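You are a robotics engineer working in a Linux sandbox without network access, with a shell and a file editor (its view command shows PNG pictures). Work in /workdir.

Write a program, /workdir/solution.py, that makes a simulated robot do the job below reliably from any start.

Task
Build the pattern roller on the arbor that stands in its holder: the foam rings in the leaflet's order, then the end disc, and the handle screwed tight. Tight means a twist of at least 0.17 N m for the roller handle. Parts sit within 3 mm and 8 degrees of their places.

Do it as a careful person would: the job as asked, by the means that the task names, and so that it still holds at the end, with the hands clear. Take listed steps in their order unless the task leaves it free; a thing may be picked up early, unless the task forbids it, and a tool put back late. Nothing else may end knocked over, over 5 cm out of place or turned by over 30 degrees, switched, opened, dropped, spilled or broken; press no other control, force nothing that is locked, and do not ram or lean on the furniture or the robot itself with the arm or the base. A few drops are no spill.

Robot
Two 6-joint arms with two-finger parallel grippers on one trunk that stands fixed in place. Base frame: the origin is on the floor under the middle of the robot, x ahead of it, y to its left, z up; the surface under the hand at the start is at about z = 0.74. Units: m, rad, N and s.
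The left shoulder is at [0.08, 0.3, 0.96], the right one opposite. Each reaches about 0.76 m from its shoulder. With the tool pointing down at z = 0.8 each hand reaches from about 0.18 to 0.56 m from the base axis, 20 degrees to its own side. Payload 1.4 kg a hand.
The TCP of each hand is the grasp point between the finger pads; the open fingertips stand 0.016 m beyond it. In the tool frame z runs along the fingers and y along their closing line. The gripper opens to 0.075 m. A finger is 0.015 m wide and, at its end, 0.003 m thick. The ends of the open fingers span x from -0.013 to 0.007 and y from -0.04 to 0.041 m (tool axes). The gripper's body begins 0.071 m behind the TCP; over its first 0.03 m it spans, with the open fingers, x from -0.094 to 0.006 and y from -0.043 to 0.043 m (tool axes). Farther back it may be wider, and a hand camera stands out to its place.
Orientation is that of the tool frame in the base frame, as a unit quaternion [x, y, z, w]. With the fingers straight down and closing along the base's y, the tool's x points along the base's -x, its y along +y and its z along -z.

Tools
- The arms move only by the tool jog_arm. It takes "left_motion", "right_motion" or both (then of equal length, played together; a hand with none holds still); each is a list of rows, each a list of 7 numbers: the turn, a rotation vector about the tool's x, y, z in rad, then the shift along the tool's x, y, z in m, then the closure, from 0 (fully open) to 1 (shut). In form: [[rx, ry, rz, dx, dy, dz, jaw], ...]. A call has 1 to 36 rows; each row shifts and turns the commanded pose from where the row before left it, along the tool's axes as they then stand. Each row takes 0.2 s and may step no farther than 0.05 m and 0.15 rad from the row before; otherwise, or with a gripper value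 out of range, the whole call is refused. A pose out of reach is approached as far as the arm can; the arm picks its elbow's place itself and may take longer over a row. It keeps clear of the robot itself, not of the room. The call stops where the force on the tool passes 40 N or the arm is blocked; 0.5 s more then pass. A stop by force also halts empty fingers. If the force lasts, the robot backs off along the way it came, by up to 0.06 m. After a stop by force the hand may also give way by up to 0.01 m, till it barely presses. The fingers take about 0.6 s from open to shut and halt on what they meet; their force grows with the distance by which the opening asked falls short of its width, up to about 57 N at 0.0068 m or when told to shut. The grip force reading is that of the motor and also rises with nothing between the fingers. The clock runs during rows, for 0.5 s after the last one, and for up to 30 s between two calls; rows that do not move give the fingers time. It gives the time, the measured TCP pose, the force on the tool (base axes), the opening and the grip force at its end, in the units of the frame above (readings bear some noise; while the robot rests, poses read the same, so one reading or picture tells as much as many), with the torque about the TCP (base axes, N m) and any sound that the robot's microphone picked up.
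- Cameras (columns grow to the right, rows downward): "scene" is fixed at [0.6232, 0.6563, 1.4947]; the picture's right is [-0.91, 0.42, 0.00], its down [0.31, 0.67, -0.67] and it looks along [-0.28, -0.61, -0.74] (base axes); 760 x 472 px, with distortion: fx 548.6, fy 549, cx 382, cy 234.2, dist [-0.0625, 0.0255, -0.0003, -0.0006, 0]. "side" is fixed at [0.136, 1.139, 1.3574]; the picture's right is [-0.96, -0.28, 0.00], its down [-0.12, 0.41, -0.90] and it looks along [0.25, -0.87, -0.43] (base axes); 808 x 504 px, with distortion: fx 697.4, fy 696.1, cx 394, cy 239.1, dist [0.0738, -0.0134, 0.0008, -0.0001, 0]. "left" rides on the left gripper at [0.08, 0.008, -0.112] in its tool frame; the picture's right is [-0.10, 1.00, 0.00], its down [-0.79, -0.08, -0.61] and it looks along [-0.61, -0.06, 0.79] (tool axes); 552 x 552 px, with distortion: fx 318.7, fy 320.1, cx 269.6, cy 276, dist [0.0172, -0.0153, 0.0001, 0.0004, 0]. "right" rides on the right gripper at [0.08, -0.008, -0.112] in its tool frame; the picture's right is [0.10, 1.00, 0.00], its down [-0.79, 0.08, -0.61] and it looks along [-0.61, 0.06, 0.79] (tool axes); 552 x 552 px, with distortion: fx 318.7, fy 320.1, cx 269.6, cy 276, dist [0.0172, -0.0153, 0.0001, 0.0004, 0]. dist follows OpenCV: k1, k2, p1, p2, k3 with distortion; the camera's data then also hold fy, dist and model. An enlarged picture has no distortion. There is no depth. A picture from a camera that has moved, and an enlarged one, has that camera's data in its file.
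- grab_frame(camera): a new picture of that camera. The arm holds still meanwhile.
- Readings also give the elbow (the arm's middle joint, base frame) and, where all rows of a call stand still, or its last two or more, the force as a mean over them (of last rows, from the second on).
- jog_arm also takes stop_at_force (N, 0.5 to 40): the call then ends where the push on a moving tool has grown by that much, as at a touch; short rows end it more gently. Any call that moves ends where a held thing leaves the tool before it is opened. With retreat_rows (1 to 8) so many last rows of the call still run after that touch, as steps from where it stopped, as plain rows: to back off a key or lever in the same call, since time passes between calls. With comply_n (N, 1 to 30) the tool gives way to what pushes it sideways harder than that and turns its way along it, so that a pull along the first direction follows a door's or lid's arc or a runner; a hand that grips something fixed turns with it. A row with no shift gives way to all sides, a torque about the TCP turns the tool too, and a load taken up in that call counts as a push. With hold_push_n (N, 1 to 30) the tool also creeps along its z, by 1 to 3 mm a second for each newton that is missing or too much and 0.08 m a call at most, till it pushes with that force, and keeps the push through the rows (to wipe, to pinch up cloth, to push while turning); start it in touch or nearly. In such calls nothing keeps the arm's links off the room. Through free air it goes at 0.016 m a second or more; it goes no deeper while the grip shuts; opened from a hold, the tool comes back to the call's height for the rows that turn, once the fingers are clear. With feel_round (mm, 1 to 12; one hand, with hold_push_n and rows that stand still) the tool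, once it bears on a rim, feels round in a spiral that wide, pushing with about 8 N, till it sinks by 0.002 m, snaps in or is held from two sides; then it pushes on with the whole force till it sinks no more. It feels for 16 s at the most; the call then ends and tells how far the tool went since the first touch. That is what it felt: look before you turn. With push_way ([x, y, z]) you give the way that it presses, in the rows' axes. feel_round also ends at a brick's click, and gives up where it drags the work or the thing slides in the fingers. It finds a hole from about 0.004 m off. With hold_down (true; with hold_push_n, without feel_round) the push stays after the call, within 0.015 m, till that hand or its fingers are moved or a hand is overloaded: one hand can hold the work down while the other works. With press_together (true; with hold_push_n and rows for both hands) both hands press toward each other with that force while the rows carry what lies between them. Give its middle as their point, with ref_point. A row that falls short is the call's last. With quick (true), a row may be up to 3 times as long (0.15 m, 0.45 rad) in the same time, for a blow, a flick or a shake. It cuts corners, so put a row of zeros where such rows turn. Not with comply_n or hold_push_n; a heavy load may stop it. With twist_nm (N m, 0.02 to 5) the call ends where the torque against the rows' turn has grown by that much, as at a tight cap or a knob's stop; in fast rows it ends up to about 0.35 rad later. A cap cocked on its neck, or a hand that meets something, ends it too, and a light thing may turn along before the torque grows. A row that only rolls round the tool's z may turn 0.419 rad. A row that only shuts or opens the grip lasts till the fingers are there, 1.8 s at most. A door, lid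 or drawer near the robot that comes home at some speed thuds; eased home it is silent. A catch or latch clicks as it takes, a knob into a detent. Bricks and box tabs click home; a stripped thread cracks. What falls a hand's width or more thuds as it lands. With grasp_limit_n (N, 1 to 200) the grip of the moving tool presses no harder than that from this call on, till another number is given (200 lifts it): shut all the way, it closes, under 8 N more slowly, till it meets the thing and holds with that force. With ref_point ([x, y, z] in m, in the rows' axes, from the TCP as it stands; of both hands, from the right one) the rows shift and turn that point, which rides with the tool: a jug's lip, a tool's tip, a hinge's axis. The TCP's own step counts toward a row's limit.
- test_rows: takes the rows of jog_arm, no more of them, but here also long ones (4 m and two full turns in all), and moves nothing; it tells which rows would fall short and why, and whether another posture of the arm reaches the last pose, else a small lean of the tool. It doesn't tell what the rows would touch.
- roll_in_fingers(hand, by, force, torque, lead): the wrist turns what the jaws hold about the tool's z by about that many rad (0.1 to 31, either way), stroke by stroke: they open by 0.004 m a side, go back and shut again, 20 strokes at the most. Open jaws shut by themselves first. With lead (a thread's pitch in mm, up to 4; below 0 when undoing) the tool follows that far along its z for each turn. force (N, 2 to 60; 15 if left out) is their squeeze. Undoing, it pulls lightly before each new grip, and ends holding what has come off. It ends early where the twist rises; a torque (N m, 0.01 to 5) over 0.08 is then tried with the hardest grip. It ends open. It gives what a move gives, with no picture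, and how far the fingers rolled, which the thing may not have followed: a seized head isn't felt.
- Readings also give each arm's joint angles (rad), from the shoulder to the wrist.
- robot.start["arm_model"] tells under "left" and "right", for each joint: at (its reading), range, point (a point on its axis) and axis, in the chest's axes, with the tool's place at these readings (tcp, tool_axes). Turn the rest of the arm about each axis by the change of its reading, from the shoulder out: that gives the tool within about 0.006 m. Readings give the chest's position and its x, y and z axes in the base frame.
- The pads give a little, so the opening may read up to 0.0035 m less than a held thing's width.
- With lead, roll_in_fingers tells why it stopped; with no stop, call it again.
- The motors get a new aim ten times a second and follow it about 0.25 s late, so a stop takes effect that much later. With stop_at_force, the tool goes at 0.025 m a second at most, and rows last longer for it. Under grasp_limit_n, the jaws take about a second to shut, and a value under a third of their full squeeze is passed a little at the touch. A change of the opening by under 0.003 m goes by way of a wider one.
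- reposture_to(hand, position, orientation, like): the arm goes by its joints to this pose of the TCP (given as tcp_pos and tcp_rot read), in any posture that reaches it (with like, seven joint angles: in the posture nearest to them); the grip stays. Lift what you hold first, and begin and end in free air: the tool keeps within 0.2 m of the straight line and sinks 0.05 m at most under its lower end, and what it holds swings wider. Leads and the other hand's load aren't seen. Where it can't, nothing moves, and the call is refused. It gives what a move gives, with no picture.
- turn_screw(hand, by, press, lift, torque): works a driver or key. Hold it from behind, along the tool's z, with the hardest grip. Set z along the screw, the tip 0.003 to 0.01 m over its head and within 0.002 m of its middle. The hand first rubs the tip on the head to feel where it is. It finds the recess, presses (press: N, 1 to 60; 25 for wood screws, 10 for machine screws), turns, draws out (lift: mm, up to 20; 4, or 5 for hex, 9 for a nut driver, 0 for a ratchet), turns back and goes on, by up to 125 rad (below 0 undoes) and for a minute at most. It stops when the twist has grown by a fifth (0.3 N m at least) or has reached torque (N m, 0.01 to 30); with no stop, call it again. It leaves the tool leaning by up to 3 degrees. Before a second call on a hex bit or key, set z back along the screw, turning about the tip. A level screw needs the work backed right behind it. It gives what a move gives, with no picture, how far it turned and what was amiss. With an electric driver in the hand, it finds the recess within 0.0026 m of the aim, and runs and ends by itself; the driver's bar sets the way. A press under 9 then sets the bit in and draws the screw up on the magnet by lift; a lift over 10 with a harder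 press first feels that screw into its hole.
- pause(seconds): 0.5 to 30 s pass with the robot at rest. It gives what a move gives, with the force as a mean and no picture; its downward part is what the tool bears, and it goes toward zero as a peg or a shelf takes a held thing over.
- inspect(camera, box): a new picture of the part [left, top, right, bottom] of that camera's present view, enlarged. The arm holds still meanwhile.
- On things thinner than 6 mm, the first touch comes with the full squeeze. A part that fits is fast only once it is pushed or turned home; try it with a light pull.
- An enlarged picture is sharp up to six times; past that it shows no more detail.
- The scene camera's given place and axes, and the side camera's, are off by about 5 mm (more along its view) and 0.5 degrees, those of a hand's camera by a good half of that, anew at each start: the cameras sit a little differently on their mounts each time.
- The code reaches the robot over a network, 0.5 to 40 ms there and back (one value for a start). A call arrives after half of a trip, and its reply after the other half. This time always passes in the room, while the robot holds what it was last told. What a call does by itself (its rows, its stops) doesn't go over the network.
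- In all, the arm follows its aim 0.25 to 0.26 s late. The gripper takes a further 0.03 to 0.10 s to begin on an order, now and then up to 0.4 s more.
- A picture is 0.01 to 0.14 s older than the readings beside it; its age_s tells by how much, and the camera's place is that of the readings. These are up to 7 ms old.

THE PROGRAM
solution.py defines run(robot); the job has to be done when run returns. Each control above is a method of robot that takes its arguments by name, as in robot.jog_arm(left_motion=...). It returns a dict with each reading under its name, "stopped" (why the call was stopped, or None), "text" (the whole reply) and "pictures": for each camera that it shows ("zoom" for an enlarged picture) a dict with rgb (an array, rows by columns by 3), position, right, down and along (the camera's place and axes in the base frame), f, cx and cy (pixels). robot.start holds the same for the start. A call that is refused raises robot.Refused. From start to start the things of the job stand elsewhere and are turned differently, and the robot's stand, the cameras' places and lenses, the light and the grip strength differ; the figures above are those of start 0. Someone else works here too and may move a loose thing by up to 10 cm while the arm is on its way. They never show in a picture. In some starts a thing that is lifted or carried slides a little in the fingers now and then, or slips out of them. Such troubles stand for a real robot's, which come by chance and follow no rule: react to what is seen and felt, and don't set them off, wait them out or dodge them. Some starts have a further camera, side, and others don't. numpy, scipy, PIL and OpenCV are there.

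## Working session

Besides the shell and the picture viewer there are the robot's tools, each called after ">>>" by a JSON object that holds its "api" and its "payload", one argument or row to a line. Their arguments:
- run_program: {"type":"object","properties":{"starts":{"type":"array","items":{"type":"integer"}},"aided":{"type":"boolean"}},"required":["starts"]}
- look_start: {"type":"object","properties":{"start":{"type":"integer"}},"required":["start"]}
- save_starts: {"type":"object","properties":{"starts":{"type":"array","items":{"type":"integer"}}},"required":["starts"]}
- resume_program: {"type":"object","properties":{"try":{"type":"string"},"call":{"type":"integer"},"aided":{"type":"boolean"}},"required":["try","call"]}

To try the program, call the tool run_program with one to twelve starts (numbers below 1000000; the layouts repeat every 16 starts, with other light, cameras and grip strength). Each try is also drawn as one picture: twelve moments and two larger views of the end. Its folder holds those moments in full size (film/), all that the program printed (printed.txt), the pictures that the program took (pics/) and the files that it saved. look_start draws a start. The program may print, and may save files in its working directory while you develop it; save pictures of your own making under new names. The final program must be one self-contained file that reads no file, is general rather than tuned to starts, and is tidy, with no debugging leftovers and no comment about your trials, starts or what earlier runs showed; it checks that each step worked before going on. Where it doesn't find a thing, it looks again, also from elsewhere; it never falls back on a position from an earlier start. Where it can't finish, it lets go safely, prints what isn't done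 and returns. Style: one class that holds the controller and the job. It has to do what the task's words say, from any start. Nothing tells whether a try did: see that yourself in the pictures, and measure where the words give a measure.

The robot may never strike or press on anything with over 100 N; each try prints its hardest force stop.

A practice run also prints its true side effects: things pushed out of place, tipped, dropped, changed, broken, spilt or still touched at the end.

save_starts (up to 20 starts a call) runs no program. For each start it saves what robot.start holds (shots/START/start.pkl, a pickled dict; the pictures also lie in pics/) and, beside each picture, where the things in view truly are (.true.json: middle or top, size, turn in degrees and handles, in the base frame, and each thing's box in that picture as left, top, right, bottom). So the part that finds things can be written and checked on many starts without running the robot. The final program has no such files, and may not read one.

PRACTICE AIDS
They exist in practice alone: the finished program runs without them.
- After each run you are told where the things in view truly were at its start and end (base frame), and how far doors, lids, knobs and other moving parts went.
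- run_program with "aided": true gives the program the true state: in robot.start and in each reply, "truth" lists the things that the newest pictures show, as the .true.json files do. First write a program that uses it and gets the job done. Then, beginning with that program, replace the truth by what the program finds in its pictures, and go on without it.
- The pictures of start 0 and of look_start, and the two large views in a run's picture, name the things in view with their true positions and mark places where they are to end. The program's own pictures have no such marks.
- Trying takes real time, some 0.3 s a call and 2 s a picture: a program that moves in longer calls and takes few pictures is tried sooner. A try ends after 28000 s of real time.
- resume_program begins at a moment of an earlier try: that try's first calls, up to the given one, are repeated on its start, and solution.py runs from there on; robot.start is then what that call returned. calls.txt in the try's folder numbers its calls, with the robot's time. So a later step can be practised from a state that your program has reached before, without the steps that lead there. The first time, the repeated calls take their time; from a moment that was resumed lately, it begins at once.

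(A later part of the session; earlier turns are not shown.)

```bash
cd /workdir; ls -R runs/002_start0; cut -c1-700 runs/002_start0/printed.txt | grep -v "^\[{'name" | grep -v "^right_\|^chest" | head -70; cat runs/002_start0/calls.txt
```

```text
runs/002_start0:
calls.txt
film
film.png
pics
printed.txt
solution.py

runs/002_start0/film:
00_0s.png
01_0s.png
02_0s.png
03_0s.png
04_0s.png
05_0s.png
06_1s.png
07_1s.png
08_1s.png
09_1s.png
10_1s.png
11_1s.png

runs/002_start0/pics:
000_left.json
000_left.png
000_right.json
000_right.png
000_scene.json
000_scene.png
000_side.json
000_side.png
001_zoom.json
001_zoom.png
002_zoom.json
002_zoom.png
003_zoom.json
003_zoom.png
004_zoom.json
004_zoom.png
005_zoom.json
005_zoom.png
006_zoom.json
006_zoom.png
/workdir/runs/002_start0 3.13.15 (main, Aug  5 2026, 12:25:43) [GCC 15.3.0] ['Refused', 'start']
2.20 times; it has an f, cx and cy of its own
{'position': array([0.136 , 1.139 , 1.3574]), 'right': array([-0.9612, -0.2757,  0.    ]), 'down': array([-0.1179,  0.411 , -0.904 ]), 'along': array([ 0.2492, -0.869 , -0.4275]), 'f': 1537.3, 'cx': 772.6, 'cy': 339.1, 'age_s': 0.091} (507, 808, 3) dict_keys(['stopped', 'text', '2.20 times; it has an f, cx and cy of its own', 'truth', 'pictures'])
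(507, 808, 3)
(507, 808, 3)
{'position': array([0.2458, 0.3074, 1.1338]), 'right': array([ 0.1044,  0.9944, -0.016 ]), 'down': array([ 0.7827, -0.0722,  0.6182]), 'along': array([ 0.6136, -0.0771, -0.7859]), 'f': 1917.6, 'cx': 189.6, 'cy': 1314.5, 'age_s': 0.022} (552, 552, 3)
(552, 552, 3)
t: 0.9
left_tcp_pos: [0.323, 0.2962, 1.014]
left_tcp_rot: [0.003, 1.0, -0.008, -0.006]
left_contact_force: [3.9, -0.1, 2.9]
left_ft_torque: [-0.02, 0.11, -0.04]
left_gripper_width: 0.075
left_grip_force: 0.2
left_joint angles: [0.005, 0.152, 0.0, 1.529, 1.473, 1.555, -0.003]
left_elbow: [0.12, 0.2999, 1.2211]
left joints allow a turn about the tool's z of: [2.094, -2.094]
{'stopped': None, 'text': 'left hand would fall short: row 1 (row 1: joint 4 at its end (1 is at the shoulder); short by 0.226 m and 0.0 rad; no clear posture reaches the last pose from here)', 'left hand would fall short': 'row 1 (row 1: joint 4 at its end (1 is at the shoulder); short by 0.226 m and 0.0 rad; no clear posture reaches the last pose from here)', 'truth': [{'name': 'dotted ring', 'centre': [0.431, 0.355, 0.748], 'size': [0.048, 0.048, 0.016], 'yaw': 107.0, 'tilt': 0, 'foot_top_z': [0.74, 0.756]}, {'name': 'ribbed ring', 'centre': [0.311, -0.186, 0.748], 'size': [0.048, 0.048, 0.016], 'yaw': -170.0, 'tilt': 0, 'foot_top_z': [0.74, 0.756]}, {'name': 'diamond pattern ring', 'cent
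1 0.1 s inspect
2 0.1 s inspect
3 0.1 s inspect
4 0.2 s inspect
5 0.2 s inspect
6 0.2 s inspect
7 0.9 s jog_arm
8 0.9 s test_rows
```

```bash
cd /workdir; cat > mont.py <<'EOF'
import sys,cv2,numpy as np
def mont(files,out,cols=3,h=500,label=True):
    ims=[]
    for f in files:
        im=cv2.imread(f) if isinstance(f,str) else f
        im=cv2.resize(im,(int(im.shape[1]*h/im.shape[0]),h),interpolation=cv2.INTER_AREA if im.shape[0]>h else cv2.INTER_CUBIC)
        if label and isinstance(f,str): cv2.putText(im,f.split('/')[-1][:-4],(5,18),0,0.6,(0,255,255),1)
        ims.append(im)
    rows=[np.hstack(ims[i:i+cols]) for i in range(0,len(ims),cols)]
    W=max(r.shape[1] for r in rows)
    cv2.imwrite(out,np.vstack([np.pad(r,((0,0),(0,W-r.shape[1]),(0,0))) for r in rows]))
if __name__=='__main__':
    mont(sys.argv[3:],'tmp/m.png',int(sys.argv[1]),int(sys.argv[2]))
EOF
python3 mont.py 2 500 runs/002_start0/pics/00[1-6]_zoom.png
```

```text
(no output)
```

View /workdir/tmp/m.png

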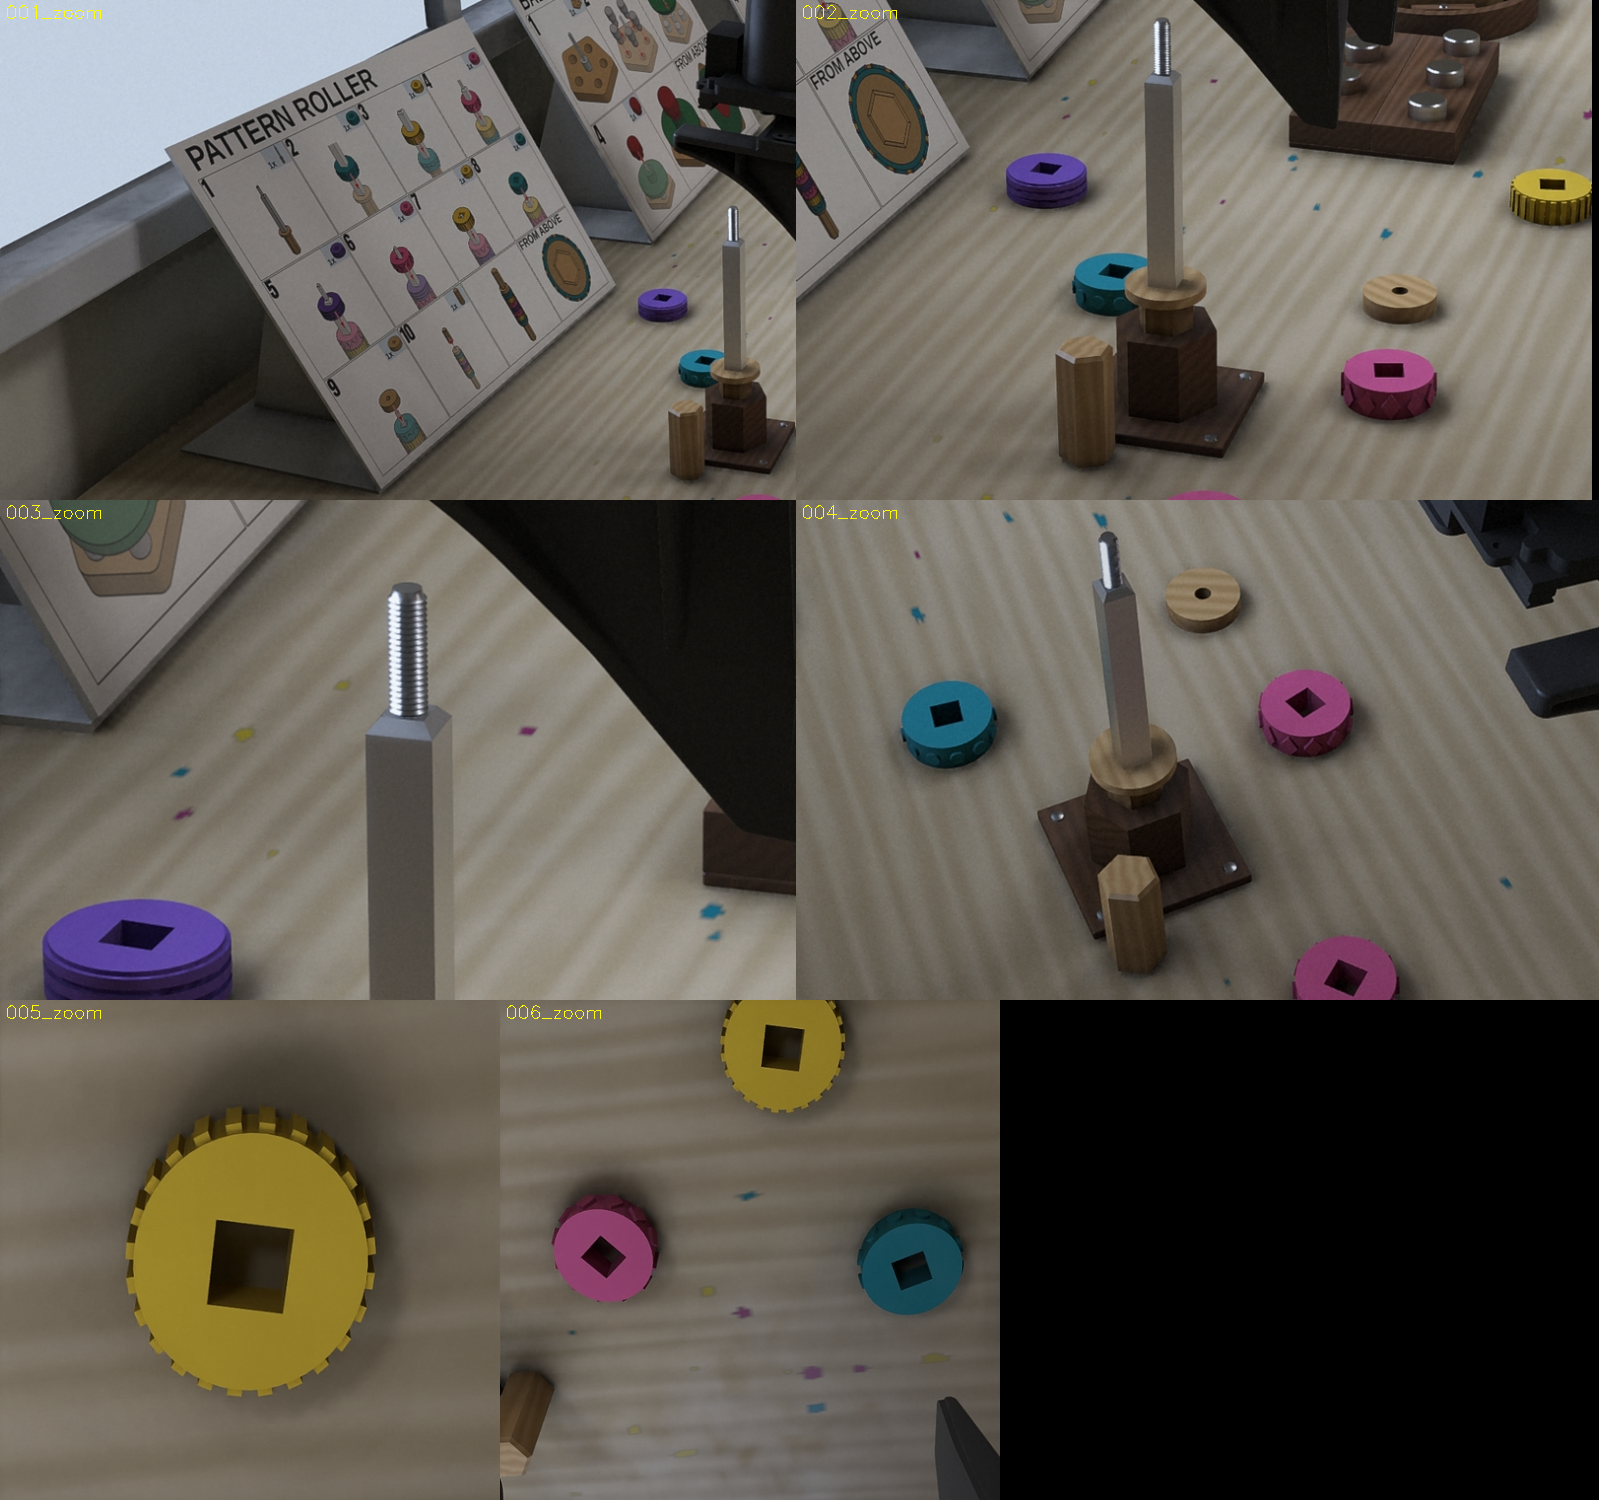

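```bash
cd /workdir; cat > kin.py <<'EOF'
import numpy as np
from scipy.spatial.transform import Rotation as Rot
import cv2
def rot(v): return cv2.Rodrigues(np.asarray(v,float))[0]
def rotvec(R): return Rot.from_matrix(R).as_rotvec()
class Chain:
    def __init__(s,m,chest):
        k=[0,1,3,4,5,6]
        s.at=np.array(m['at'])[k]; s.rng=np.array(m['range'])[k]
        s.pt=np.array(m['point'])[k]+chest; s.ax=np.array(m['axis'])[k]; s.ax/=np.linalg.norm(s.ax,axis=1)[:,None]
        s.tcp=np.array(m['tcp'])+chest; u,_,vt=np.linalg.svd(np.array(m['tool_axes']).T); s.R=u@vt
    def fk(s,q,jac=False):
        R=np.eye(3); t=np.zeros(3); P=[];A=[]
        for i in range(6):
            P.append(R@s.pt[i]+t); A.append(R@s.ax[i])
            Ri=rot(s.ax[i]*(q[i]-s.at[i])); t=t+R@(s.pt[i]-Ri@s.pt[i]); R=R@Ri
        p=R@s.tcp+t; R=R@s.R
        if jac:
            A=np.array(A);P=np.array(P)
            return p,R,np.vstack([np.cross(A,p-P).T,A.T])
        return p,R
    def ik(s,p,R,q=None,n=40):
        q=np.array(s.at if q is None else q,float)
        for _ in range(n):
            p0,R0,J=s.fk(q,True)
            e=np.r_[p-p0,0.2*rotvec(R@R0.T)]; J[3:]*=0.2
            if np.linalg.norm(e)<1e-6: break
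            d=np.linalg.solve(J.T@J+1e-5*np.eye(6),J.T@e); d*=min(1,0.4/np.abs(d).max())
            q=np.clip(q+d,s.rng[:,0],s.rng[:,1])
        return q,np.linalg.norm(e)
def toolR(yaw,tilt):
    return rot([0,0,yaw])@rot([0,-tilt,0])@np.diag([-1.,1,-1])
EOF
python3 -c "
from kin import *
import pickle
np.set_printoptions(precision=4,suppress=True,linewidth=200)
for s in (0,1,2,14):
  d=pickle.load(open(f'shots/{s}/start.pkl','rb'))
  for h in ('left','right'):
    c=Chain(d['arm_model'][h],np.array([0,0,0.96]))
    p,R=c.fk([0,0,np.pi/2,np.pi/2,np.pi/2,0]); print(p,R.ravel(), c.fk(np.array(d[h+'_joint angles'])[[0,1,3,4,5,6]])[0]-d[h+'_tcp_pos'])
c=Chain(d['arm_model']['left'],np.array([0,0,0.96]))
for z in (0.75,0.82,0.965,0.99):
  print('z',z)
  for r in ((0.17,0.22,0.28,0.35,0.45,0.55,0.62,0.68) if z<0.8 else (0.42,0.46,0.5,0.54,0.583,0.62)):
    out=[]
    for tilt in (0,10,20,25,30,35,40,50,60):
        ok=[]
        for yaw in range(0,125,10):
            q,e=c.ik(np.array([0.06+r,0.3,z]),toolR(np.radians(yaw),np.radians(tilt)),[0,0.6,1.3,0.8,1.57,0])
            if e<1e-4 and q[2]>0.5: ok.append(yaw)
        out.append(f'{tilt}:[{ok[0]},{ok[-1]}]' if ok else f'{tilt}:-')
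    print(' r',r,' '.join(out))
"
```

```text
[0.281  0.3    1.0437] [-1.     -0.0001 -0.0001 -0.0001  1.     -0.      0.0001 -0.     -1.    ] [ 0.0002  0.0002 -0.0003]
[ 0.281  -0.3     1.0437] [-1.      0.0001 -0.0001  0.0001  1.     -0.      0.0001 -0.     -1.    ] [ 0.     -0.0004 -0.0004]
[0.281  0.3    1.0437] [-1.     -0.      0.0001 -0.      1.     -0.     -0.0001 -0.     -1.    ] [ 0.0004 -0.     -0.0004]
[ 0.281  -0.3     1.0437] [-1.     -0.      0.0001 -0.      1.      0.0001 -0.0001  0.0001 -1.    ] [ 0.0001 -0.     -0.0001]
[0.281  0.3    1.0437] [-1.     -0.0002  0.     -0.0002  1.      0.0001 -0.      0.0001 -1.    ] [-0.0004  0.0001  0.0002]
[ 0.281  -0.3     1.0437] [-1.     -0.0001  0.     -0.0001  1.     -0.     -0.     -0.     -1.    ] [-0.     -0.0002 -0.0004]
[0.281  0.3    1.0437] [-1.     -0.     -0.0001 -0.      1.     -0.0001  0.0001 -0.0001 -1.    ] [-0.0001 -0.0003 -0.0004]
[ 0.281  -0.3     1.0437] [-1.      0.     -0.      0.      1.     -0.0001  0.     -0.0001 -1.    ] [-0.      0.0001 -0.    ]
z 0.75
 r 0.17 0:[0,120] 10:[0,120] 20:[0,110] 25:[0,100] 30:[30,100] 35:[40,90] 40:[50,80] 50:[50,70] 60:[50,60]
 r 0.22 0:[0,120] 10:[0,120] 20:[0,110] 25:[0,100] 30:[0,100] 35:[0,90] 40:[20,90] 50:[40,80] 60:[40,70]
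 r 0.28 0:[0,120] 10:[0,120] 20:[0,110] 25:[0,110] 30:[0,100] 35:[0,100] 40:[0,90] 50:[0,80] 60:[30,70]
 r 0.35 0:[0,120] 10:[0,110] 20:[0,110] 25:[0,110] 30:[0,100] 35:[0,100] 40:[0,100] 50:[0,90] 60:[0,80]
 r 0.45 0:[0,120] 10:[0,110] 20:[0,110] 25:[0,110] 30:[0,100] 35:[0,100] 40:[0,100] 50:[0,90] 60:[0,80]
 r 0.55 0:[120,120] 10:- 20:[0,60] 25:[0,70] 30:[0,70] 35:[0,70] 40:[0,70] 50:[0,70] 60:[0,70]
 r 0.62 0:- 10:- 20:- 25:- 30:- 35:[0,20] 40:[0,40] 50:[0,50] 60:[0,50]
 r 0.68 0:- 10:- 20:- 25:- 30:- 35:- 40:- 50:[0,10] 60:[0,30]
z 0.82
 r 0.42 0:[0,120] 10:[0,110] 20:[0,110] 25:[0,110] 30:[0,100] 35:[0,100] 40:[0,100] 50:[0,90] 60:[0,80]
 r 0.46 0:[0,120] 10:[0,110] 20:[0,110] 25:[0,110] 30:[0,100] 35:[0,100] 40:[0,100] 50:[0,90] 60:[0,90]
 r 0.5 0:[70,120] 10:[0,110] 20:[0,110] 25:[0,100] 30:[0,100] 35:[0,90] 40:[0,90] 50:[0,80] 60:[0,80]
 r 0.54 0:[120,120] 10:- 20:[0,60] 25:[0,70] 30:[0,70] 35:[0,70] 40:[0,70] 50:[0,70] 60:[0,70]
 r 0.583 0:- 10:- 20:- 25:[0,10] 30:[0,40] 35:[0,50] 40:[0,50] 50:[0,60] 60:[0,60]
 r 0.62 0:- 10:- 20:- 25:- 30:- 35:[0,20] 40:[0,30] 50:[0,50] 60:[0,50]
z 0.965
 r 0.42 0:[60,120] 10:[0,110] 20:[0,90] 25:[0,90] 30:[0,90] 35:[0,80] 40:[0,80] 50:[0,80] 60:[0,80]
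 r 0.46 0:[120,120] 10:[0,50] 20:[0,70] 25:[0,80] 30:[0,80] 35:[0,80] 40:[0,80] 50:[0,80] 60:[0,70]
 r 0.5 0:- 10:- 20:[0,30] 25:[0,50] 30:[0,60] 35:[0,70] 40:[0,70] 50:[0,70] 60:[0,70]
 r 0.54 0:- 10:- 20:- 25:- 30:[0,30] 35:[0,40] 40:[0,50] 50:[0,60] 60:[0,60]
 r 0.583 0:- 10:- 20:- 25:- 30:- 35:- 40:[0,30] 50:[0,50] 60:[0,50]
 r 0.62 0:- 10:- 20:- 25:- 30:- 35:- 40:- 50:[0,30] 60:[0,40]
z 0.99
 r 0.42 0:[110,120] 10:[0,70] 20:[0,80] 25:[0,80] 30:[0,80] 35:[0,80] 40:[0,80] 50:[0,80] 60:[0,70]
 r 0.46 0:- 10:- 20:[0,60] 25:[0,70] 30:[0,70] 35:[0,70] 40:[0,70] 50:[0,70] 60:[0,70]
 r 0.5 0:- 10:- 20:- 25:[0,40] 30:[0,50] 35:[0,60] 40:[0,60] 50:[0,70] 60:[0,70]
 r 0.54 0:- 10:- 20:- 25:- 30:[0,10] 35:[0,30] 40:[0,50] 50:[0,60] 60:[0,60]
 r 0.583 0:- 10:- 20:- 25:- 30:- 35:- 40:[0,20] 50:[0,40] 60:[0,50]
 r 0.62 0:- 10:- 20:- 25:- 30:- 35:- 40:- 50:[0,20] 60:[0,40]
```

```bash
cd /workdir; cat > pnp0.py <<'EOF'
from kin import *
import pickle,json
from scipy.optimize import least_squares
np.set_printoptions(precision=1,suppress=True,linewidth=200)
def proj(c,R,p,X):
    K=np.array([[c['f'],0,c['cx']],[0,c.get('fy',c['f']),c['cy']],[0,0,1]])
    return cv2.projectPoints((X-p)@R,np.zeros(3),np.zeros(3),K,np.array(c.get('dist',np.zeros(5)),float))[0][:,0]
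a=np.linspace(0,2*np.pi,48)
for s in range(20):
  d=pickle.load(open(f'shots/{s}/start.pkl','rb'))
  for h in ('left','right'):
    c=d['pictures'][h]; R=np.array([c['right'],c['down'],c['along']]).T; p=c['position']
    T=[t for t in json.load(open(f'shots/{s}/pics/000_{h}.true.json'))['things'] if ('ring' in t['name'] or 'disc' in t['name']) and min(t['box'])>0 and max(t['box'])<551]
    if len(T)<4: continue
    def res(x):
        r=[]
        for t in T:
            X=np.vstack([np.c_[np.cos(a)*t['size'][0]/2,np.sin(a)*t['size'][0]/2,a*0+z*t['size'][2]/2] for z in (-1,1)])+t['centre']
            u=proj(c,rot(x[:3])@R,p+x[3:],X); r+=list(np.r_[u.min(0),u.max(0)]-t['box'])
        return np.array(r)
    o=least_squares(res,np.zeros(6),loss='soft_l1'); x=o.x
    tcp=np.array(d[h+'_tcp_pos'])
    print(s,h,len(T),'rot',np.degrees(x[:3]),'cam',x[3:]*1e3,'tcp',(p+x[3:]+rot(x[:3])@(tcp-p)-tcp)*1e3,'rms %.1f'%np.sqrt(np.mean(o.fun**2)))
EOF
python3 pnp0.py
```

```text
Traceback (most recent call last):
  File "/workdir/pnp0.py", line 13, in <module>
    T=[t for t in json.load(open(f'shots/{s}/pics/000_{h}.true.json'))['things'] if ('ring' in t['name'] or 'disc' in t['name']) and min(t['box'])>0 and max(t['box'])<551]
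                                                                                                                                         ~^^^^^^^
KeyError: 'box'
```

```bash
cd /workdir; sed -i "s/ and min(t\['box'\])>0/ and 'box' in t and min(t['box'])>0/" pnp0.py; python3 pnp0.py; cat shots/1/pics/000_right.true.json | head -c 1500
```

```text
0 left 6 rot [-1.7 -3.5 -1.8] cam [-3.9 11.6 -9.4] tcp [ 2.3  5.6 -3.9] rms 0.7
1 left 8 rot [-1.5 -1.  -0.9] cam [-0.3  4.6  2.8] tcp [1.3 0.5 4.5] rms 0.7
2 left 7 rot [0.3 0.6 2.1] cam [ 4.  -5.6 -2.4] tcp [ 3.1 -2.1 -3.3] rms 4.0
2 right 8 rot [-0.3  1.  -5. ] cam [4.4 9.7 3.8] tcp [3.2 2.2 2.4] rms 3.4
3 left 6 rot [-1.2  3.7 -0.9] cam [ 7.8 -0.3  4.5] tcp [ 0.4 -3.7 -0.3] rms 3.8
4 left 6 rot [0.4 1.2 6.2] cam [-2.  -7.8  5. ] tcp [-3.5  1.6  3.3] rms 0.6
5 left 7 rot [1.  2.4 1.5] cam [ 6.  -2.2  4.3] tcp [1.5 1.9 0.8] rms 0.7
5 right 7 rot [0.5 0.2 1.9] cam [-5.3 -1.5  3.1] tcp [-6.1  2.2  2.9] rms 0.7
6 right 6 rot [2.  0.7 1.5] cam [  2.7 -10.3  10. ] tcp [ 1.  -4.3  9.5] rms 4.4
7 left 7 rot [ 3.3 -0.4 -3.3] cam [ 2.6  0.2 -2.7] tcp [ 3.   1.8 -2.6] rms 3.2
7 right 8 rot [ 0.7 -1.4 -0.4] cam [-6.2  4.8 -4.4] tcp [-3.5  5.6 -2.3] rms 3.4
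8 left 7 rot [-2.7 -3.5  2.5] cam [-12.9  -9.1  -7.7] tcp [ -5.9 -10.4  -2. ] rms 1.3
9 left 4 rot [-4.5  2.8  1.7] cam [12.8 -2.9 13.3] tcp [ 7.5 -9.2 10.2] rms 3.0
9 right 6 rot [-2.2  0.8 -1.2] cam [ 2.2  7.  -1.5] tcp [ 0.8  1.1 -2.9] rms 2.7
10 left 8 rot [ 0.6 -0.5 -0.3] cam [-3.   3.2  2.2] tcp [-2.2  3.8  2.8] rms 2.6
11 left 8 rot [ 1.3 -1.   0.1] cam [-4.2  1.1  1.7] tcp [-2.2  3.8  2.9] rms 2.3
12 left 8 rot [ 0.3 -2.3  2.1] cam [-5.1 -6.  -3.2] tcp [-0.5 -2.3  0.1] rms 0.6
12 right 7 rot [-0.7 -1.9  3.3] cam [-3.7 -4.2 -1.1] tcp [-0.7 -0.7  1.6] rms 4.6
13 right 6 rot [ 1.8 -0.  -3.2] cam [1.7 3.5 0.6] tcp [2.2 2.2 0.9] rms 1.0
14 right 6 rot [ 0.2  1.7 -1.6] cam [3.2 5.  2.3] tcp [ 0.1  3.  -0.1] rms 1.8
15 left 7 rot [ 0.3 -2.3  0.7] cam [-6.3  4.   1.5] tcp [-1.6  5.4  4.9] rms 0.7
16 left 7 rot [-2.2 -4.1 -1.6] cam [-5.8  3.5 -6.1] tcp [ 1.6 -3.   0.6] rms 0.7
17 left 6 rot [-1.3 -0.9 -1.9] cam [7.4 5.8 0.3] tcp [8.8 0.7 2. ] rms 0.7
18 left 4 rot [-1.   0.1  1.8] cam [-0.  -3.4  9.7] tcp [-0.1 -2.9  9.6] rms 0.5
18 right 8 rot [-0.3  1.  -5.1] cam [1.9 5.7 1. ] tcp [ 0.6 -2.  -0.5] rms 2.8
19 left 7 rot [-1.   3.6 -1.1] cam [11.1  3.9 -1.2] tcp [ 4.   0.5 -5.9] rms 4.4
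{"time_s": 0.0, "things": [{"name": "dotted ring", "centre": [0.374, 0.075, 0.748], "size": [0.048, 0.048, 0.016], "yaw": 83.0, "tilt": 0, "foot_top_z": [0.74, 0.756]}, {"name": "ribbed ring", "centre": [0.393, -0.055, 0.748], "size": [0.048, 0.048, 0.016], "yaw": -120.0, "tilt": 0, "foot_top_z": [0.74, 0.756], "box": [534, 167, 559, 222]}, {"name": "diamond pattern ring", "centre": [0.564, 0.139, 0.748], "size": [0.048, 0.048, 0.016], "yaw": -59.0, "tilt": 0, "foot_top_z": [0.74, 0.756]}, {"name": "striped ring", "centre": [0.29, 0.297, 0.748], "size": [0.048, 0.048, 0.016], "yaw": -145.0, "tilt": 0, "foot_top_z": [0.74, 0.756]}, {"name": "diamond pattern ring", "centre": [0.379, 0.271, 0.748], "size": [0.048, 0.048, 0.016], "yaw": -161.0, "tilt": 0, "foot_top_z": [0.74, 0.756]}, {"name": "ribbed ring", "centre": [0.482, 0.288, 0.748], "size": [0.048, 0.048, 0.016], "yaw": -5.0, "tilt": 0, "foot_top_z": [0.74, 0.756]}, {"name": "dotted ring", "centre": [0.358, 0.184, 0.748], "size": [0.048, 0.048, 0.016], "yaw": 13.0, "tilt": 0, "foot_top_z": [0.74, 0.756]}, {"name": "end disc", "centre": [0.479, 0.406, 0.745], "size": [0.04, 0.04, 0.01], "yaw": -172.0, "tilt": 0, "foot_top_z": [0.74, 0.75]}, {"name": "roller handle", "centre": [0.532, 0.223, 0.77], "size": [0.024, 0.028, 0.06], "yaw": -50.0, "tilt": 0, "foot_top_z": [0.74, 0.8]}, {"name": "ball castor", "centre": [0.4, -0.316, 0.759], "size": [0.024, 0.024, 0.027], "yaw": 90.0, "tilt": 0, "foot_top_z": [0.746, 0.773], "box"
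```

```bash
cd /workdir; cat > xlib.py <<'EOF'
from kin import *
import pickle
K6=[0,1,3,4,5,6]
class X:
    def __init__(s,robot):
        s.r=robot; st=robot.start; s.log=[]; s.last=st
        s.ch={h:Chain(st['arm_model'][h],np.array([0,0,0.96])) for h in ('left','right')}
        s.cmd={h:s.ch[h].fk(s.ch[h].at) for h in s.ch}; s.jaw={h:0 for h in s.ch}
        s.log.append(('start',None,st))
    def q(s,h): return np.array(s.last[h+'_joint angles'])[K6]
    def rows(s,h,p,R,step=0.03,astep=0.1,hold=0):
        p0,R0=s.cmd[h]; p=np.array(p,float); w=rotvec(R0.T@R)
        n=int(max(1,np.ceil(np.linalg.norm(p-p0)/step),np.ceil(np.linalg.norm(w)/astep)))
        rows=[list(map(float,np.r_[w/n,(R0@rot(w*i/n)).T@(p-p0)/n,s.jaw[h]])) for i in range(n)]
        s.cmd[h]=(p,R)
        return rows+[[0,0,0,0,0,0,s.jaw[h]]]*hold
    def go(s,h,p,R,step=0.03,astep=0.1,hold=0,**k):
        rows=s.rows(h,p,R,step,astep,hold)
        for i in range(0,len(rows),36):
            r=s.last=s.r.jog_arm(**{h+'_motion':rows[i:i+36]},**k)
            if r['stopped']: print('STOP',r['stopped']); break
        s.log.append(('go',(h,s.cmd[h]),r)); return r
    def grab(s,c):
        r=s.r.grab_frame(camera=c); s.log.append(('grab',c,r)); return r['pictures'][c]
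    def zoom(s,c,box):
        r=s.r.inspect(camera=c,box=[int(b) for b in box]); s.log.append(('zoom',c,r)); return r['pictures']['zoom']
    def save(s): pickle.dump(s.log,open('log.pkl','wb'))
def project(c,P):
    R=np.array([c['right'],c['down'],c['along']]).T
    K=np.array([[c['f'],0,c['cx']],[0,c.get('fy',c['f']),c['cy']],[0,0,1]])
    return cv2.projectPoints((np.atleast_2d(P)-c['position'])@R,np.zeros(3),np.zeros(3),K,np.array(c.get('dist',np.zeros(5)),float))[0][:,0]
EOF
cat > solution.py <<'EOF'
import sys; sys.path.insert(0,'/workdir')
from xlib import *
def run(robot):
    x=X(robot); rng=np.random.default_rng(1); np.set_printoptions(precision=1,suppress=True,linewidth=200)
    def rep(h,tag):
        p,R=x.cmd[h]; qc,e=x.ch[h].ik(p,R,x.q(h))
        print(tag,'dp',(np.array(x.last[h+'_tcp_pos'])-p)*1e3,'dq',(x.q(h)-qc)*1e3,'F',x.last[h+'_contact_force'],x.last[h+'_ft_torque'])
    h='left'
    x.go('right',[0.3,-0.35,1.0],toolR(0,0.1))
    x.go(h,[0.38,0.28,1.0],toolR(-0.4,0.6)); rep(h,'first')
    for i in range(2): x.go(h,*x.cmd[h]); rep(h,'zero')
    for d in [(0,0,.002)]*5+[(0,0,-.002)]*6+[(0,.002,0)]*5+[(0,-.002,0)]*6:
        x.go(h,x.cmd[h][0]+d,x.cmd[h][1]); rep(h,str(d))
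    n=0
    while n<36:
        p=np.array([rng.uniform(0.25,0.55),rng.uniform(0.0,0.4),rng.uniform(1.0,1.15)]) if n<24 else np.array([rng.uniform(0.3,0.5),rng.uniform(0.25,0.36),rng.uniform(0.86,0.98)])
        R=toolR(rng.uniform(-1.4,0.4),rng.uniform(0,0.6))@rot([rng.uniform(-.2,.2),0,0])
        if n==23: p=np.array([0.35,0.3,1.0])
        q,e=x.ch[h].ik(p,R,x.q(h))
        if e>1e-4 or q[2]<0.5 or (np.abs(q[:,None]-x.ch[h].rng)<0.08).any(): continue
        c=dict(robot.start['pictures']['left']); c.update(position=p+R@[0.08,0.008,-0.112],right=R@[-.1,1,0],down=R@[-.79,-.08,-.61],along=R@[-.61,-.06,.79],dist=np.zeros(5))
        u=project(c,np.array([t['centre'] for t in robot.start['truth'] if 'ring' in t['name']]))
        if ((u[:,0]>30)&(u[:,0]<520)&(u[:,1]>30)&(u[:,1]<260)).sum()<(4 if n<24 else 2) and n!=23: continue
        x.go(h,p,R,hold=2); rep(h,'rand'); x.grab(h); n+=1
    x.save()
EOF
```

```text
(no output)
```

>>> {"api": "run_program", "payload": {
  "starts": [0],
  "aided": true
}}

```text
start 0: the program ran to its end; ended at 108 s after 98 calls; force stops 0; side effects: none; picture: runs/003_start0/film.png
truly, at the start (base frame, m): dotted ring middle [0.431, 0.355, 0.748], turned 107.0 degrees; ribbed ring middle [0.311, -0.186, 0.748], turned -170.0 degrees; diamond pattern ring middle [0.407, 0.217, 0.748], turned -142.0 degrees; striped ring middle [0.604, -0.129, 0.748], turned 175.0 degrees; diamond pattern ring middle [0.356, 0.06, 0.748], turned -165.0 degrees; ribbed ring middle [0.332, 0.307, 0.748], turned 166.0 degrees; dotted ring middle [0.522, -0.01, 0.748], turned 173.0 degrees; end disc middle [0.371, -0.04, 0.745], turned -26.0 degrees; roller handle middle [0.484, 0.155, 0.77], turned 119.0 degrees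; ball castor middle [0.4, -0.31, 0.759], turned 90.0 degrees; ball castor middle [0.4, -0.254, 0.759], turned 90.0 degrees; ball castor middle [0.46, -0.282, 0.759], turned 90.0 degrees; ball castor middle [0.4, -0.366, 0.759], turned 90.0 degrees; ball castor middle [0.46, -0.338, 0.759], turned 90.0 degrees; baren sole middle [0.45, -0.5, 0.784], turned -90.0 degrees; roller arbor middle [0.46, 0.1, 0.847], turned -90.0 degrees
truly, at the end (base frame, m): dotted ring middle [0.431, 0.355, 0.748], turned 107.0 degrees; ribbed ring middle [0.311, -0.186, 0.748], turned -170.0 degrees; diamond pattern ring middle [0.407, 0.217, 0.748], turned -142.0 degrees; striped ring middle [0.604, -0.129, 0.748], turned 175.0 degrees; diamond pattern ring middle [0.356, 0.06, 0.748], turned -165.0 degrees; ribbed ring middle [0.332, 0.307, 0.748], turned 166.0 degrees; dotted ring middle [0.522, -0.01, 0.748], turned 173.0 degrees; end disc middle [0.371, -0.04, 0.745], turned -26.0 degrees; roller handle middle [0.484, 0.155, 0.77], turned 119.0 degrees; roller arbor middle [0.46, 0.1, 0.847], turned -90.0 degrees; bed rest middle [0.455, 0.44, 0.763], turned 0.0 degrees; ball castor middle [0.4, -0.366, 0.759], turned 90.0 degrees; ball castor middle [0.4, -0.31, 0.759], turned 90.0 degrees; ball castor middle [0.4, -0.254, 0.759], turned 90.0 degrees; ball castor middle [0.46, -0.338, 0.759], turned 90.0 degrees; hand wheel middle [0.553, 0.473, 0.774], turned -180.0 degrees
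18.8  24.3 -10.7 -16.9] F [4.5, 2.4, 4.1] [-0.08, 0.05, -0.1]
rand dp [-0.7  1.2  0.9] dq [ -4.9 -22.2  22.8 -19.1 -10.4 -17.8] F [-3.9, 5.1, -6.6] [-0.15, -0.03, -0.09]
rand dp [ 5.3 -7.7  0.5] dq [  6.9  21.5 -18.7 -13.4 -11.1  11. ] F [1.8, -2.6, 2.2] [-0.13, -0.06, 0.07]
rand dp [-1.3 -4.3  6.2] dq [  4.   -1.7 -24.3  23.5 -17.7  15.5] F [2.2, -0.7, 4.0] [-0.04, 0.07, 0.1]
rand dp [ 0.1  4.2 -1.9] dq [ -5.7  16.4 -13.   21.6  13.8 -15.3] F [5.5, 0.3, 3.6] [0.11, 0.05, -0.05]
rand dp [ 1.  -0.5 -3.8] dq [ -7.2  -7.   25.3 -25.2 -15.  -14.8] F [-2.1, 2.0, -4.2] [-0.07, -0.12, -0.12]
rand dp [-2.   0.4 -0.9] dq [  8.2 -21.4  24.2 -19.4  16.   15.7] F [-6.1, -0.1, -4.2] [0.06, -0.09, 0.09]
rand dp [ 3.7 -1.3 -6.9] dq [ -8.4   8.9  26.  -23.4 -13.6 -18.6] F [0.9, 2.3, -3.8] [-0.09, -0.07, -0.09]
rand dp [0.7 1.4 0.1] dq [  1.  -11.   13.  -19.6  13.    8.5] F [-4.9, -2.5, -3.7] [0.09, -0.06, 0.07]
rand dp [ 1.  -0.1 -3. ] dq [ -8.7  25.3 -15.   17.2 -20.6 -14.9] F [6.3, 2.1, 3.0] [-0.05, 0.06, -0.12]
rand dp [ 7.8 -2.7 -2.3] dq [ -2.5  25.2 -10.3 -17.  -16.4 -14.1] F [4.9, 1.0, 0.1] [-0.05, -0.09, -0.12]
rand dp [-1.5 -2.7 -1.4] dq [  6.  -17.2  24.8 -21.3  -4.4  15.8] F [-6.5, -0.3, -3.7] [-0.06, -0.1, 0.1]
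rand dp [-8.3 -4.4  3.1] dq [  6.2 -17.6  15.4  18.4 -19.2 -20.2] F [-9.1, -0.5, -2.1] [-0.07, 0.12, -0.06]
rand dp [ 0.6  4.5 -1.7] dq [ -8.8  21.8 -17.9  21.1  13.1  10.5] F [5.4, 0.5, 1.5] [0.05, 0.15, 0.1]
rand dp [-11.7  -0.4  -3.4] dq [ -0.1 -16.1  25.1  15.6  10.7   8.1] F [-5.9, -3.5, 0.1] [0.06, 0.09, 0.08]
rand dp [-1.8  1.4 -8.5] dq [  0.5  18.5  13.4 -18.4  11.9  11.3] F [0.7, -1.0, -3.8] [0.04, -0.06, 0.11]
rand dp [ 1.   3.5 -0.4] dq [ -1.1 -15.5  25.4 -32.4  13.2 -14.8] F [-8.1, -1.0, -3.1] [0.14, -0.14, -0.06]
rand dp [ 2.3 -1.3  3.3] dq [  7.2 -18.9  18.5 -24.4   3.7 -16.5] F [-6.7, -2.3, -3.0] [0.08, -0.14, -0.06]
rand dp [1.6 0.2 9.6] dq [ -5.7 -23.   -8.1  10.4 -15.2 -18.7] F [0.6, 1.1, 3.9] [-0.03, 0.11, -0.06]
rand dp [ 0.3 -4.7  2.9] dq [  2.8 -20.3  15.3 -18.2 -16.5  13.3] F [-7.5, 0.0, -3.0] [-0.12, -0.12, 0.11]
rand dp [ 1.7  5.8 -1.7] dq [-10.   15.4  -5.6   2.1  15.4 -21. ] F [6.1, 0.0, 1.5] [0.08, 0.07, -0.06]
rand dp [-1.8 -0.1  0.5] dq [  7.1 -23.1  26.2 -23.7  13.3  17.8] F [-6.6, -2.2, -3.3] [0.07, -0.08, 0.09]
rand dp [-0.6  0.9 -0.9] dq [ -9.1 -16.8  22.4 -21.7 -15.3 -20.8] F [-6.4, 1.3, -2.5] [-0.06, -0.11, -0.1]
rand dp [-0.8  2.   1.5] dq [ -0.1 -24.2  25.6 -23.5  11.8  12. ] F [-5.8, -1.1, -2.2] [0.1, -0.09, 0.08]
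```

```bash
cd /workdir; cat $(ls -d runs/* | tail -1)/printed.txt
```

```text
first dp [-3.8  0.4 -4.5] dq [  7.1  26.5 -21.2  40.7  23.8  20.8] F [6.4, -1.5, 2.7] [-0.02, 0.15, 0.07]
zero dp [ 0.8 -0.5 -2.7] dq [  7.1  24.5 -19.2  19.7  13.8  11.8] F [6.5, -1.4, 3.4] [0.04, 0.14, 0.1]
zero dp [ 0.7 -0.5 -2.7] dq [  7.1  24.5 -19.2  19.7  13.8  11.8] F [6.0, -1.8, 4.0] [0.04, 0.14, 0.11]
(0, 0, 0.002) dp [ 0.6 -0.3 -4.1] dq [  7.1  21.3 -11.2  11.8  13.8  10.8] F [6.3, -1.7, 2.7] [0.01, 0.09, 0.11]
(0, 0, 0.002) dp [ 0.5 -0.3 -6.1] dq [ 6.1 21.1 -2.1  3.9 13.8 10.8] F [4.3, -2.0, 1.3] [0.07, 0.05, 0.1]
(0, 0, 0.002) dp [ 0.4 -0.3 -8. ] dq [ 6.1 20.8  5.1 -4.  13.8 10.8] F [3.7, -0.8, 0.1] [0.05, -0.01, 0.11]
(0, 0, 0.002) dp [ 0.4  0.8 -9.8] dq [  2.1  20.4  13.3 -11.8  11.8   6.8] F [2.7, -1.3, -1.5] [0.02, -0.03, 0.11]
(0, 0, 0.002) dp [  0.5   0.8 -11.6] dq [  2.1  20.   21.6 -19.7  11.8   6.8] F [0.0, -1.1, -4.4] [0.02, -0.05, 0.07]
(0, 0, -0.002) dp [ 0.5  0.8 -9.6] dq [  2.1  20.4  13.3 -11.8  11.8   6.8] F [0.3, -1.5, -2.7] [0.04, -0.06, 0.09]
(0, 0, -0.002) dp [ 0.6  0.8 -7.6] dq [ 2.1 20.8  5.1 -4.  11.8  6.8] F [3.7, -1.3, -0.9] [0.01, 0.01, 0.1]
(0, 0, -0.002) dp [ 0.6  0.8 -5.6] dq [ 2.1 21.1 -3.1  3.9 11.8  6.8] F [4.4, -1.0, 1.2] [0.03, 0.04, 0.12]
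(0, 0, -0.002) dp [ 0.6  0.8 -3.6] dq [  2.1  21.3 -11.2  11.8  11.8   6.8] F [4.4, 0.1, 2.5] [0.05, 0.05, 0.08]
(0, 0, -0.002) dp [-0.1  0.8 -3.1] dq [  2.1  21.5 -14.2  17.7  11.8   6.8] F [4.9, -0.2, 3.2] [0.02, 0.15, 0.13]
(0, 0, -0.002) dp [-0.2  0.9 -2.7] dq [  2.1  21.6 -15.3  20.6  11.8   6.8] F [5.4, -0.5, 3.4] [0.04, 0.12, 0.12]
(0, 0.002, 0) dp [ 0.2 -0.7 -2.6] dq [  7.6  21.1 -14.7  17.   13.7  11.3] F [6.5, -1.7, 2.8] [-0.01, 0.17, 0.14]
(0, 0.002, 0) dp [ 0.3  0.2 -2.6] dq [  5.1  18.6 -14.   15.4  12.7  10.8] F [5.5, -1.3, 2.8] [-0.01, 0.12, 0.1]
(0, 0.002, 0) dp [ 0.2 -0.2 -2.5] dq [  7.6  18.  -13.3  13.7  13.7  12.3] F [4.6, -0.4, 1.0] [0.05, 0.1, 0.1]
(0, 0.002, 0) dp [ 0.4 -1.  -2.3] dq [  9.1  17.4 -12.5  12.   15.6  13.9] F [3.8, -1.1, 0.2] [0.03, 0.06, 0.15]
(0, 0.002, 0) dp [ 0.5 -0.8 -2.2] dq [  8.6  16.7 -11.7  10.3  14.5  13.4] F [2.9, -2.1, 0.9] [0.07, 0.1, 0.14]
(0, -0.002, 0) dp [ 0.7  0.7 -2.2] dq [  2.1  17.4 -12.5  12.   10.6   4.9] F [2.6, -0.1, 1.4] [0.0, 0.05, 0.04]
(0, -0.002, 0) dp [ 0.5  1.9 -2.1] dq [ -3.4  18.  -13.3  13.7   6.7  -1.7] F [3.8, 1.3, 1.8] [0.03, 0.07, 0.02]
(0, -0.002, 0) dp [ 0.6  1.6 -2.4] dq [ -3.9  18.6 -14.   15.4   2.7  -8.2] F [4.6, 1.3, 2.3] [0.04, 0.11, -0.04]
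(0, -0.002, 0) dp [ 0.   1.2 -2.5] dq [ -2.4  19.1 -12.7  17.   -1.3 -12.7] F [5.2, 1.0, 3.0] [0.02, 0.06, -0.06]
(0, -0.002, 0) dp [-0.4  1.1 -2.9] dq [ -4.9  17.6 -13.3  18.6  -5.2 -16.2] F [6.6, 1.8, 4.2] [0.03, 0.09, -0.07]
(0, -0.002, 0) dp [-0.1  0.3 -2.9] dq [ -3.4  18.  -12.8  19.2  -9.2 -15.8] F [5.9, 1.9, 3.7] [-0.04, 0.12, -0.07]
rand dp [ 5.1  0.3 -6.6] dq [-15.5  23.1   9.6 -19.6 -19.5 -29.1] F [0.5, 2.2, -4.1] [-0.09, -0.09, -0.09]
rand dp [-5.5  8.2 -3.3] dq [ -7.2  -8.   14.3  20.   16.  -19.8] F [-4.5, 2.7, -4.2] [0.14, 0.05, -0.05]
rand dp [-8.7 -0.4 -1.6] dq [  7.8 -17.4  24.3   8.4  15.8  20.4] F [-4.7, -1.6, -2.2] [0.07, 0.1, 0.13]
rand dp [-1.2 -1.2 -4.3] dq [  0.5  -9.1  27.3 -23.1 -12.5 -13.5] F [-3.3, 3.5, -4.6] [-0.1, -0.05, -0.06]
rand dp [-5.9  9.6 -1.7] dq [ -1.7 -18.9  21.4  23.   20.2  15.6] F [-4.4, 5.0, -4.1] [0.11, 0.01, 0.05]
rand dp [-3.3 -1.   1.4] dq [  2.9 -22.3  17.3  -9.5 -13.1   1.8] F [-5.0, 3.1, -5.2] [-0.16, -0.04, -0.03]
rand dp [-0.8 -1.3 -0.7] dq [  0.5 -18.7  22.9 -22.5  -8.   13.8] F [-7.5, 1.1, -4.6] [-0.09, -0.1, 0.08]
rand dp [  6.4   4.  -11.3] dq [-15.   29.2   8.8  -3.2   4.9 -29. ] F [1.4, 0.0, -4.1] [0.04, -0.09, -0.05]
rand dp [-1.4 -0.9 -1.5] dq [ -1.3  14.2 -10.1  15.1 -19.  -19.4] F [3.9, -3.5, 4.0] [0.03, 0.15, -0.06]
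rand dp [ 1.7  0.7 -0.1] dq [  1.8  -7.2   7.7 -12.9  13.3  11.1] F [-6.0, 2.0, -7.0] [-0.02, -0.11, 0.09]
rand dp [ 0.7  1.4 -2.2] dq [-15.4  20.4 -13.9  15.9 -21.5 -24.9] F [5.3, -3.0, 3.2] [0.01, 0.12, -0.08]
rand dp [-1.3  1.3  3.5] dq [  0.6 -16.7   7.6  -5.9  12.7  12.4] F [-6.3, -3.9, -4.1] [0.05, -0.05, 0.04]
rand dp [ 0.3 -3.6  0.1] dq [  7.6  16.1 -18.8  24.3 -10.7 -16.9] F [4.5, 2.4, 4.1] [-0.08, 0.05, -0.1]
rand dp [-0.7  1.2  0.9] dq [ -4.9 -22.2  22.8 -19.1 -10.4 -17.8] F [-3.9, 5.1, -6.6] [-0.15, -0.03, -0.09]
rand dp [ 5.3 -7.7  0.5] dq [  6.9  21.5 -18.7 -13.4 -11.1  11. ] F [1.8, -2.6, 2.2] [-0.13, -0.06, 0.07]
rand dp [-1.3 -4.3  6.2] dq [  4.   -1.7 -24.3  23.5 -17.7  15.5] F [2.2, -0.7, 4.0] [-0.04, 0.07, 0.1]
rand dp [ 0.1  4.2 -1.9] dq [ -5.7  16.4 -13.   21.6  13.8 -15.3] F [5.5, 0.3, 3.6] [0.11, 0.05, -0.05]
rand dp [ 1.  -0.5 -3.8] dq [ -7.2  -7.   25.3 -25.2 -15.  -14.8] F [-2.1, 2.0, -4.2] [-0.07, -0.12, -0.12]
rand dp [-2.   0.4 -0.9] dq [  8.2 -21.4  24.2 -19.4  16.   15.7] F [-6.1, -0.1, -4.2] [0.06, -0.09, 0.09]
rand dp [ 3.7 -1.3 -6.9] dq [ -8.4   8.9  26.  -23.4 -13.6 -18.6] F [0.9, 2.3, -3.8] [-0.09, -0.07, -0.09]
rand dp [0.7 1.4 0.1] dq [  1.  -11.   13.  -19.6  13.    8.5] F [-4.9, -2.5, -3.7] [0.09, -0.06, 0.07]
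rand dp [ 1.  -0.1 -3. ] dq [ -8.7  25.3 -15.   17.2 -20.6 -14.9] F [6.3, 2.1, 3.0] [-0.05, 0.06, -0.12]
rand dp [ 7.8 -2.7 -2.3] dq [ -2.5  25.2 -10.3 -17.  -16.4 -14.1] F [4.9, 1.0, 0.1] [-0.05, -0.09, -0.12]
rand dp [-1.5 -2.7 -1.4] dq [  6.  -17.2  24.8 -21.3  -4.4  15.8] F [-6.5, -0.3, -3.7] [-0.06, -0.1, 0.1]
rand dp [-8.3 -4.4  3.1] dq [  6.2 -17.6  15.4  18.4 -19.2 -20.2] F [-9.1, -0.5, -2.1] [-0.07, 0.12, -0.06]
rand dp [ 0.6  4.5 -1.7] dq [ -8.8  21.8 -17.9  21.1  13.1  10.5] F [5.4, 0.5, 1.5] [0.05, 0.15, 0.1]
rand dp [-11.7  -0.4  -3.4] dq [ -0.1 -16.1  25.1  15.6  10.7   8.1] F [-5.9, -3.5, 0.1] [0.06, 0.09, 0.08]
rand dp [-1.8  1.4 -8.5] dq [  0.5  18.5  13.4 -18.4  11.9  11.3] F [0.7, -1.0, -3.8] [0.04, -0.06, 0.11]
rand dp [ 1.   3.5 -0.4] dq [ -1.1 -15.5  25.4 -32.4  13.2 -14.8] F [-8.1, -1.0, -3.1] [0.14, -0.14, -0.06]
rand dp [ 2.3 -1.3  3.3] dq [  7.2 -18.9  18.5 -24.4   3.7 -16.5] F [-6.7, -2.3, -3.0] [0.08, -0.14, -0.06]
rand dp [1.6 0.2 9.6] dq [ -5.7 -23.   -8.1  10.4 -15.2 -18.7] F [0.6, 1.1, 3.9] [-0.03, 0.11, -0.06]
rand dp [ 0.3 -4.7  2.9] dq [  2.8 -20.3  15.3 -18.2 -16.5  13.3] F [-7.5, 0.0, -3.0] [-0.12, -0.12, 0.11]
rand dp [ 1.7  5.8 -1.7] dq [-10.   15.4  -5.6   2.1  15.4 -21. ] F [6.1, 0.0, 1.5] [0.08, 0.07, -0.06]
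rand dp [-1.8 -0.1  0.5] dq [  7.1 -23.1  26.2 -23.7  13.3  17.8] F [-6.6, -2.2, -3.3] [0.07, -0.08, 0.09]
rand dp [-0.6  0.9 -0.9] dq [ -9.1 -16.8  22.4 -21.7 -15.3 -20.8] F [-6.4, 1.3, -2.5] [-0.06, -0.11, -0.1]
rand dp [-0.8  2.   1.5] dq [ -0.1 -24.2  25.6 -23.5  11.8  12. ] F [-5.8, -1.1, -2.2] [0.1, -0.09, 0.08]
```

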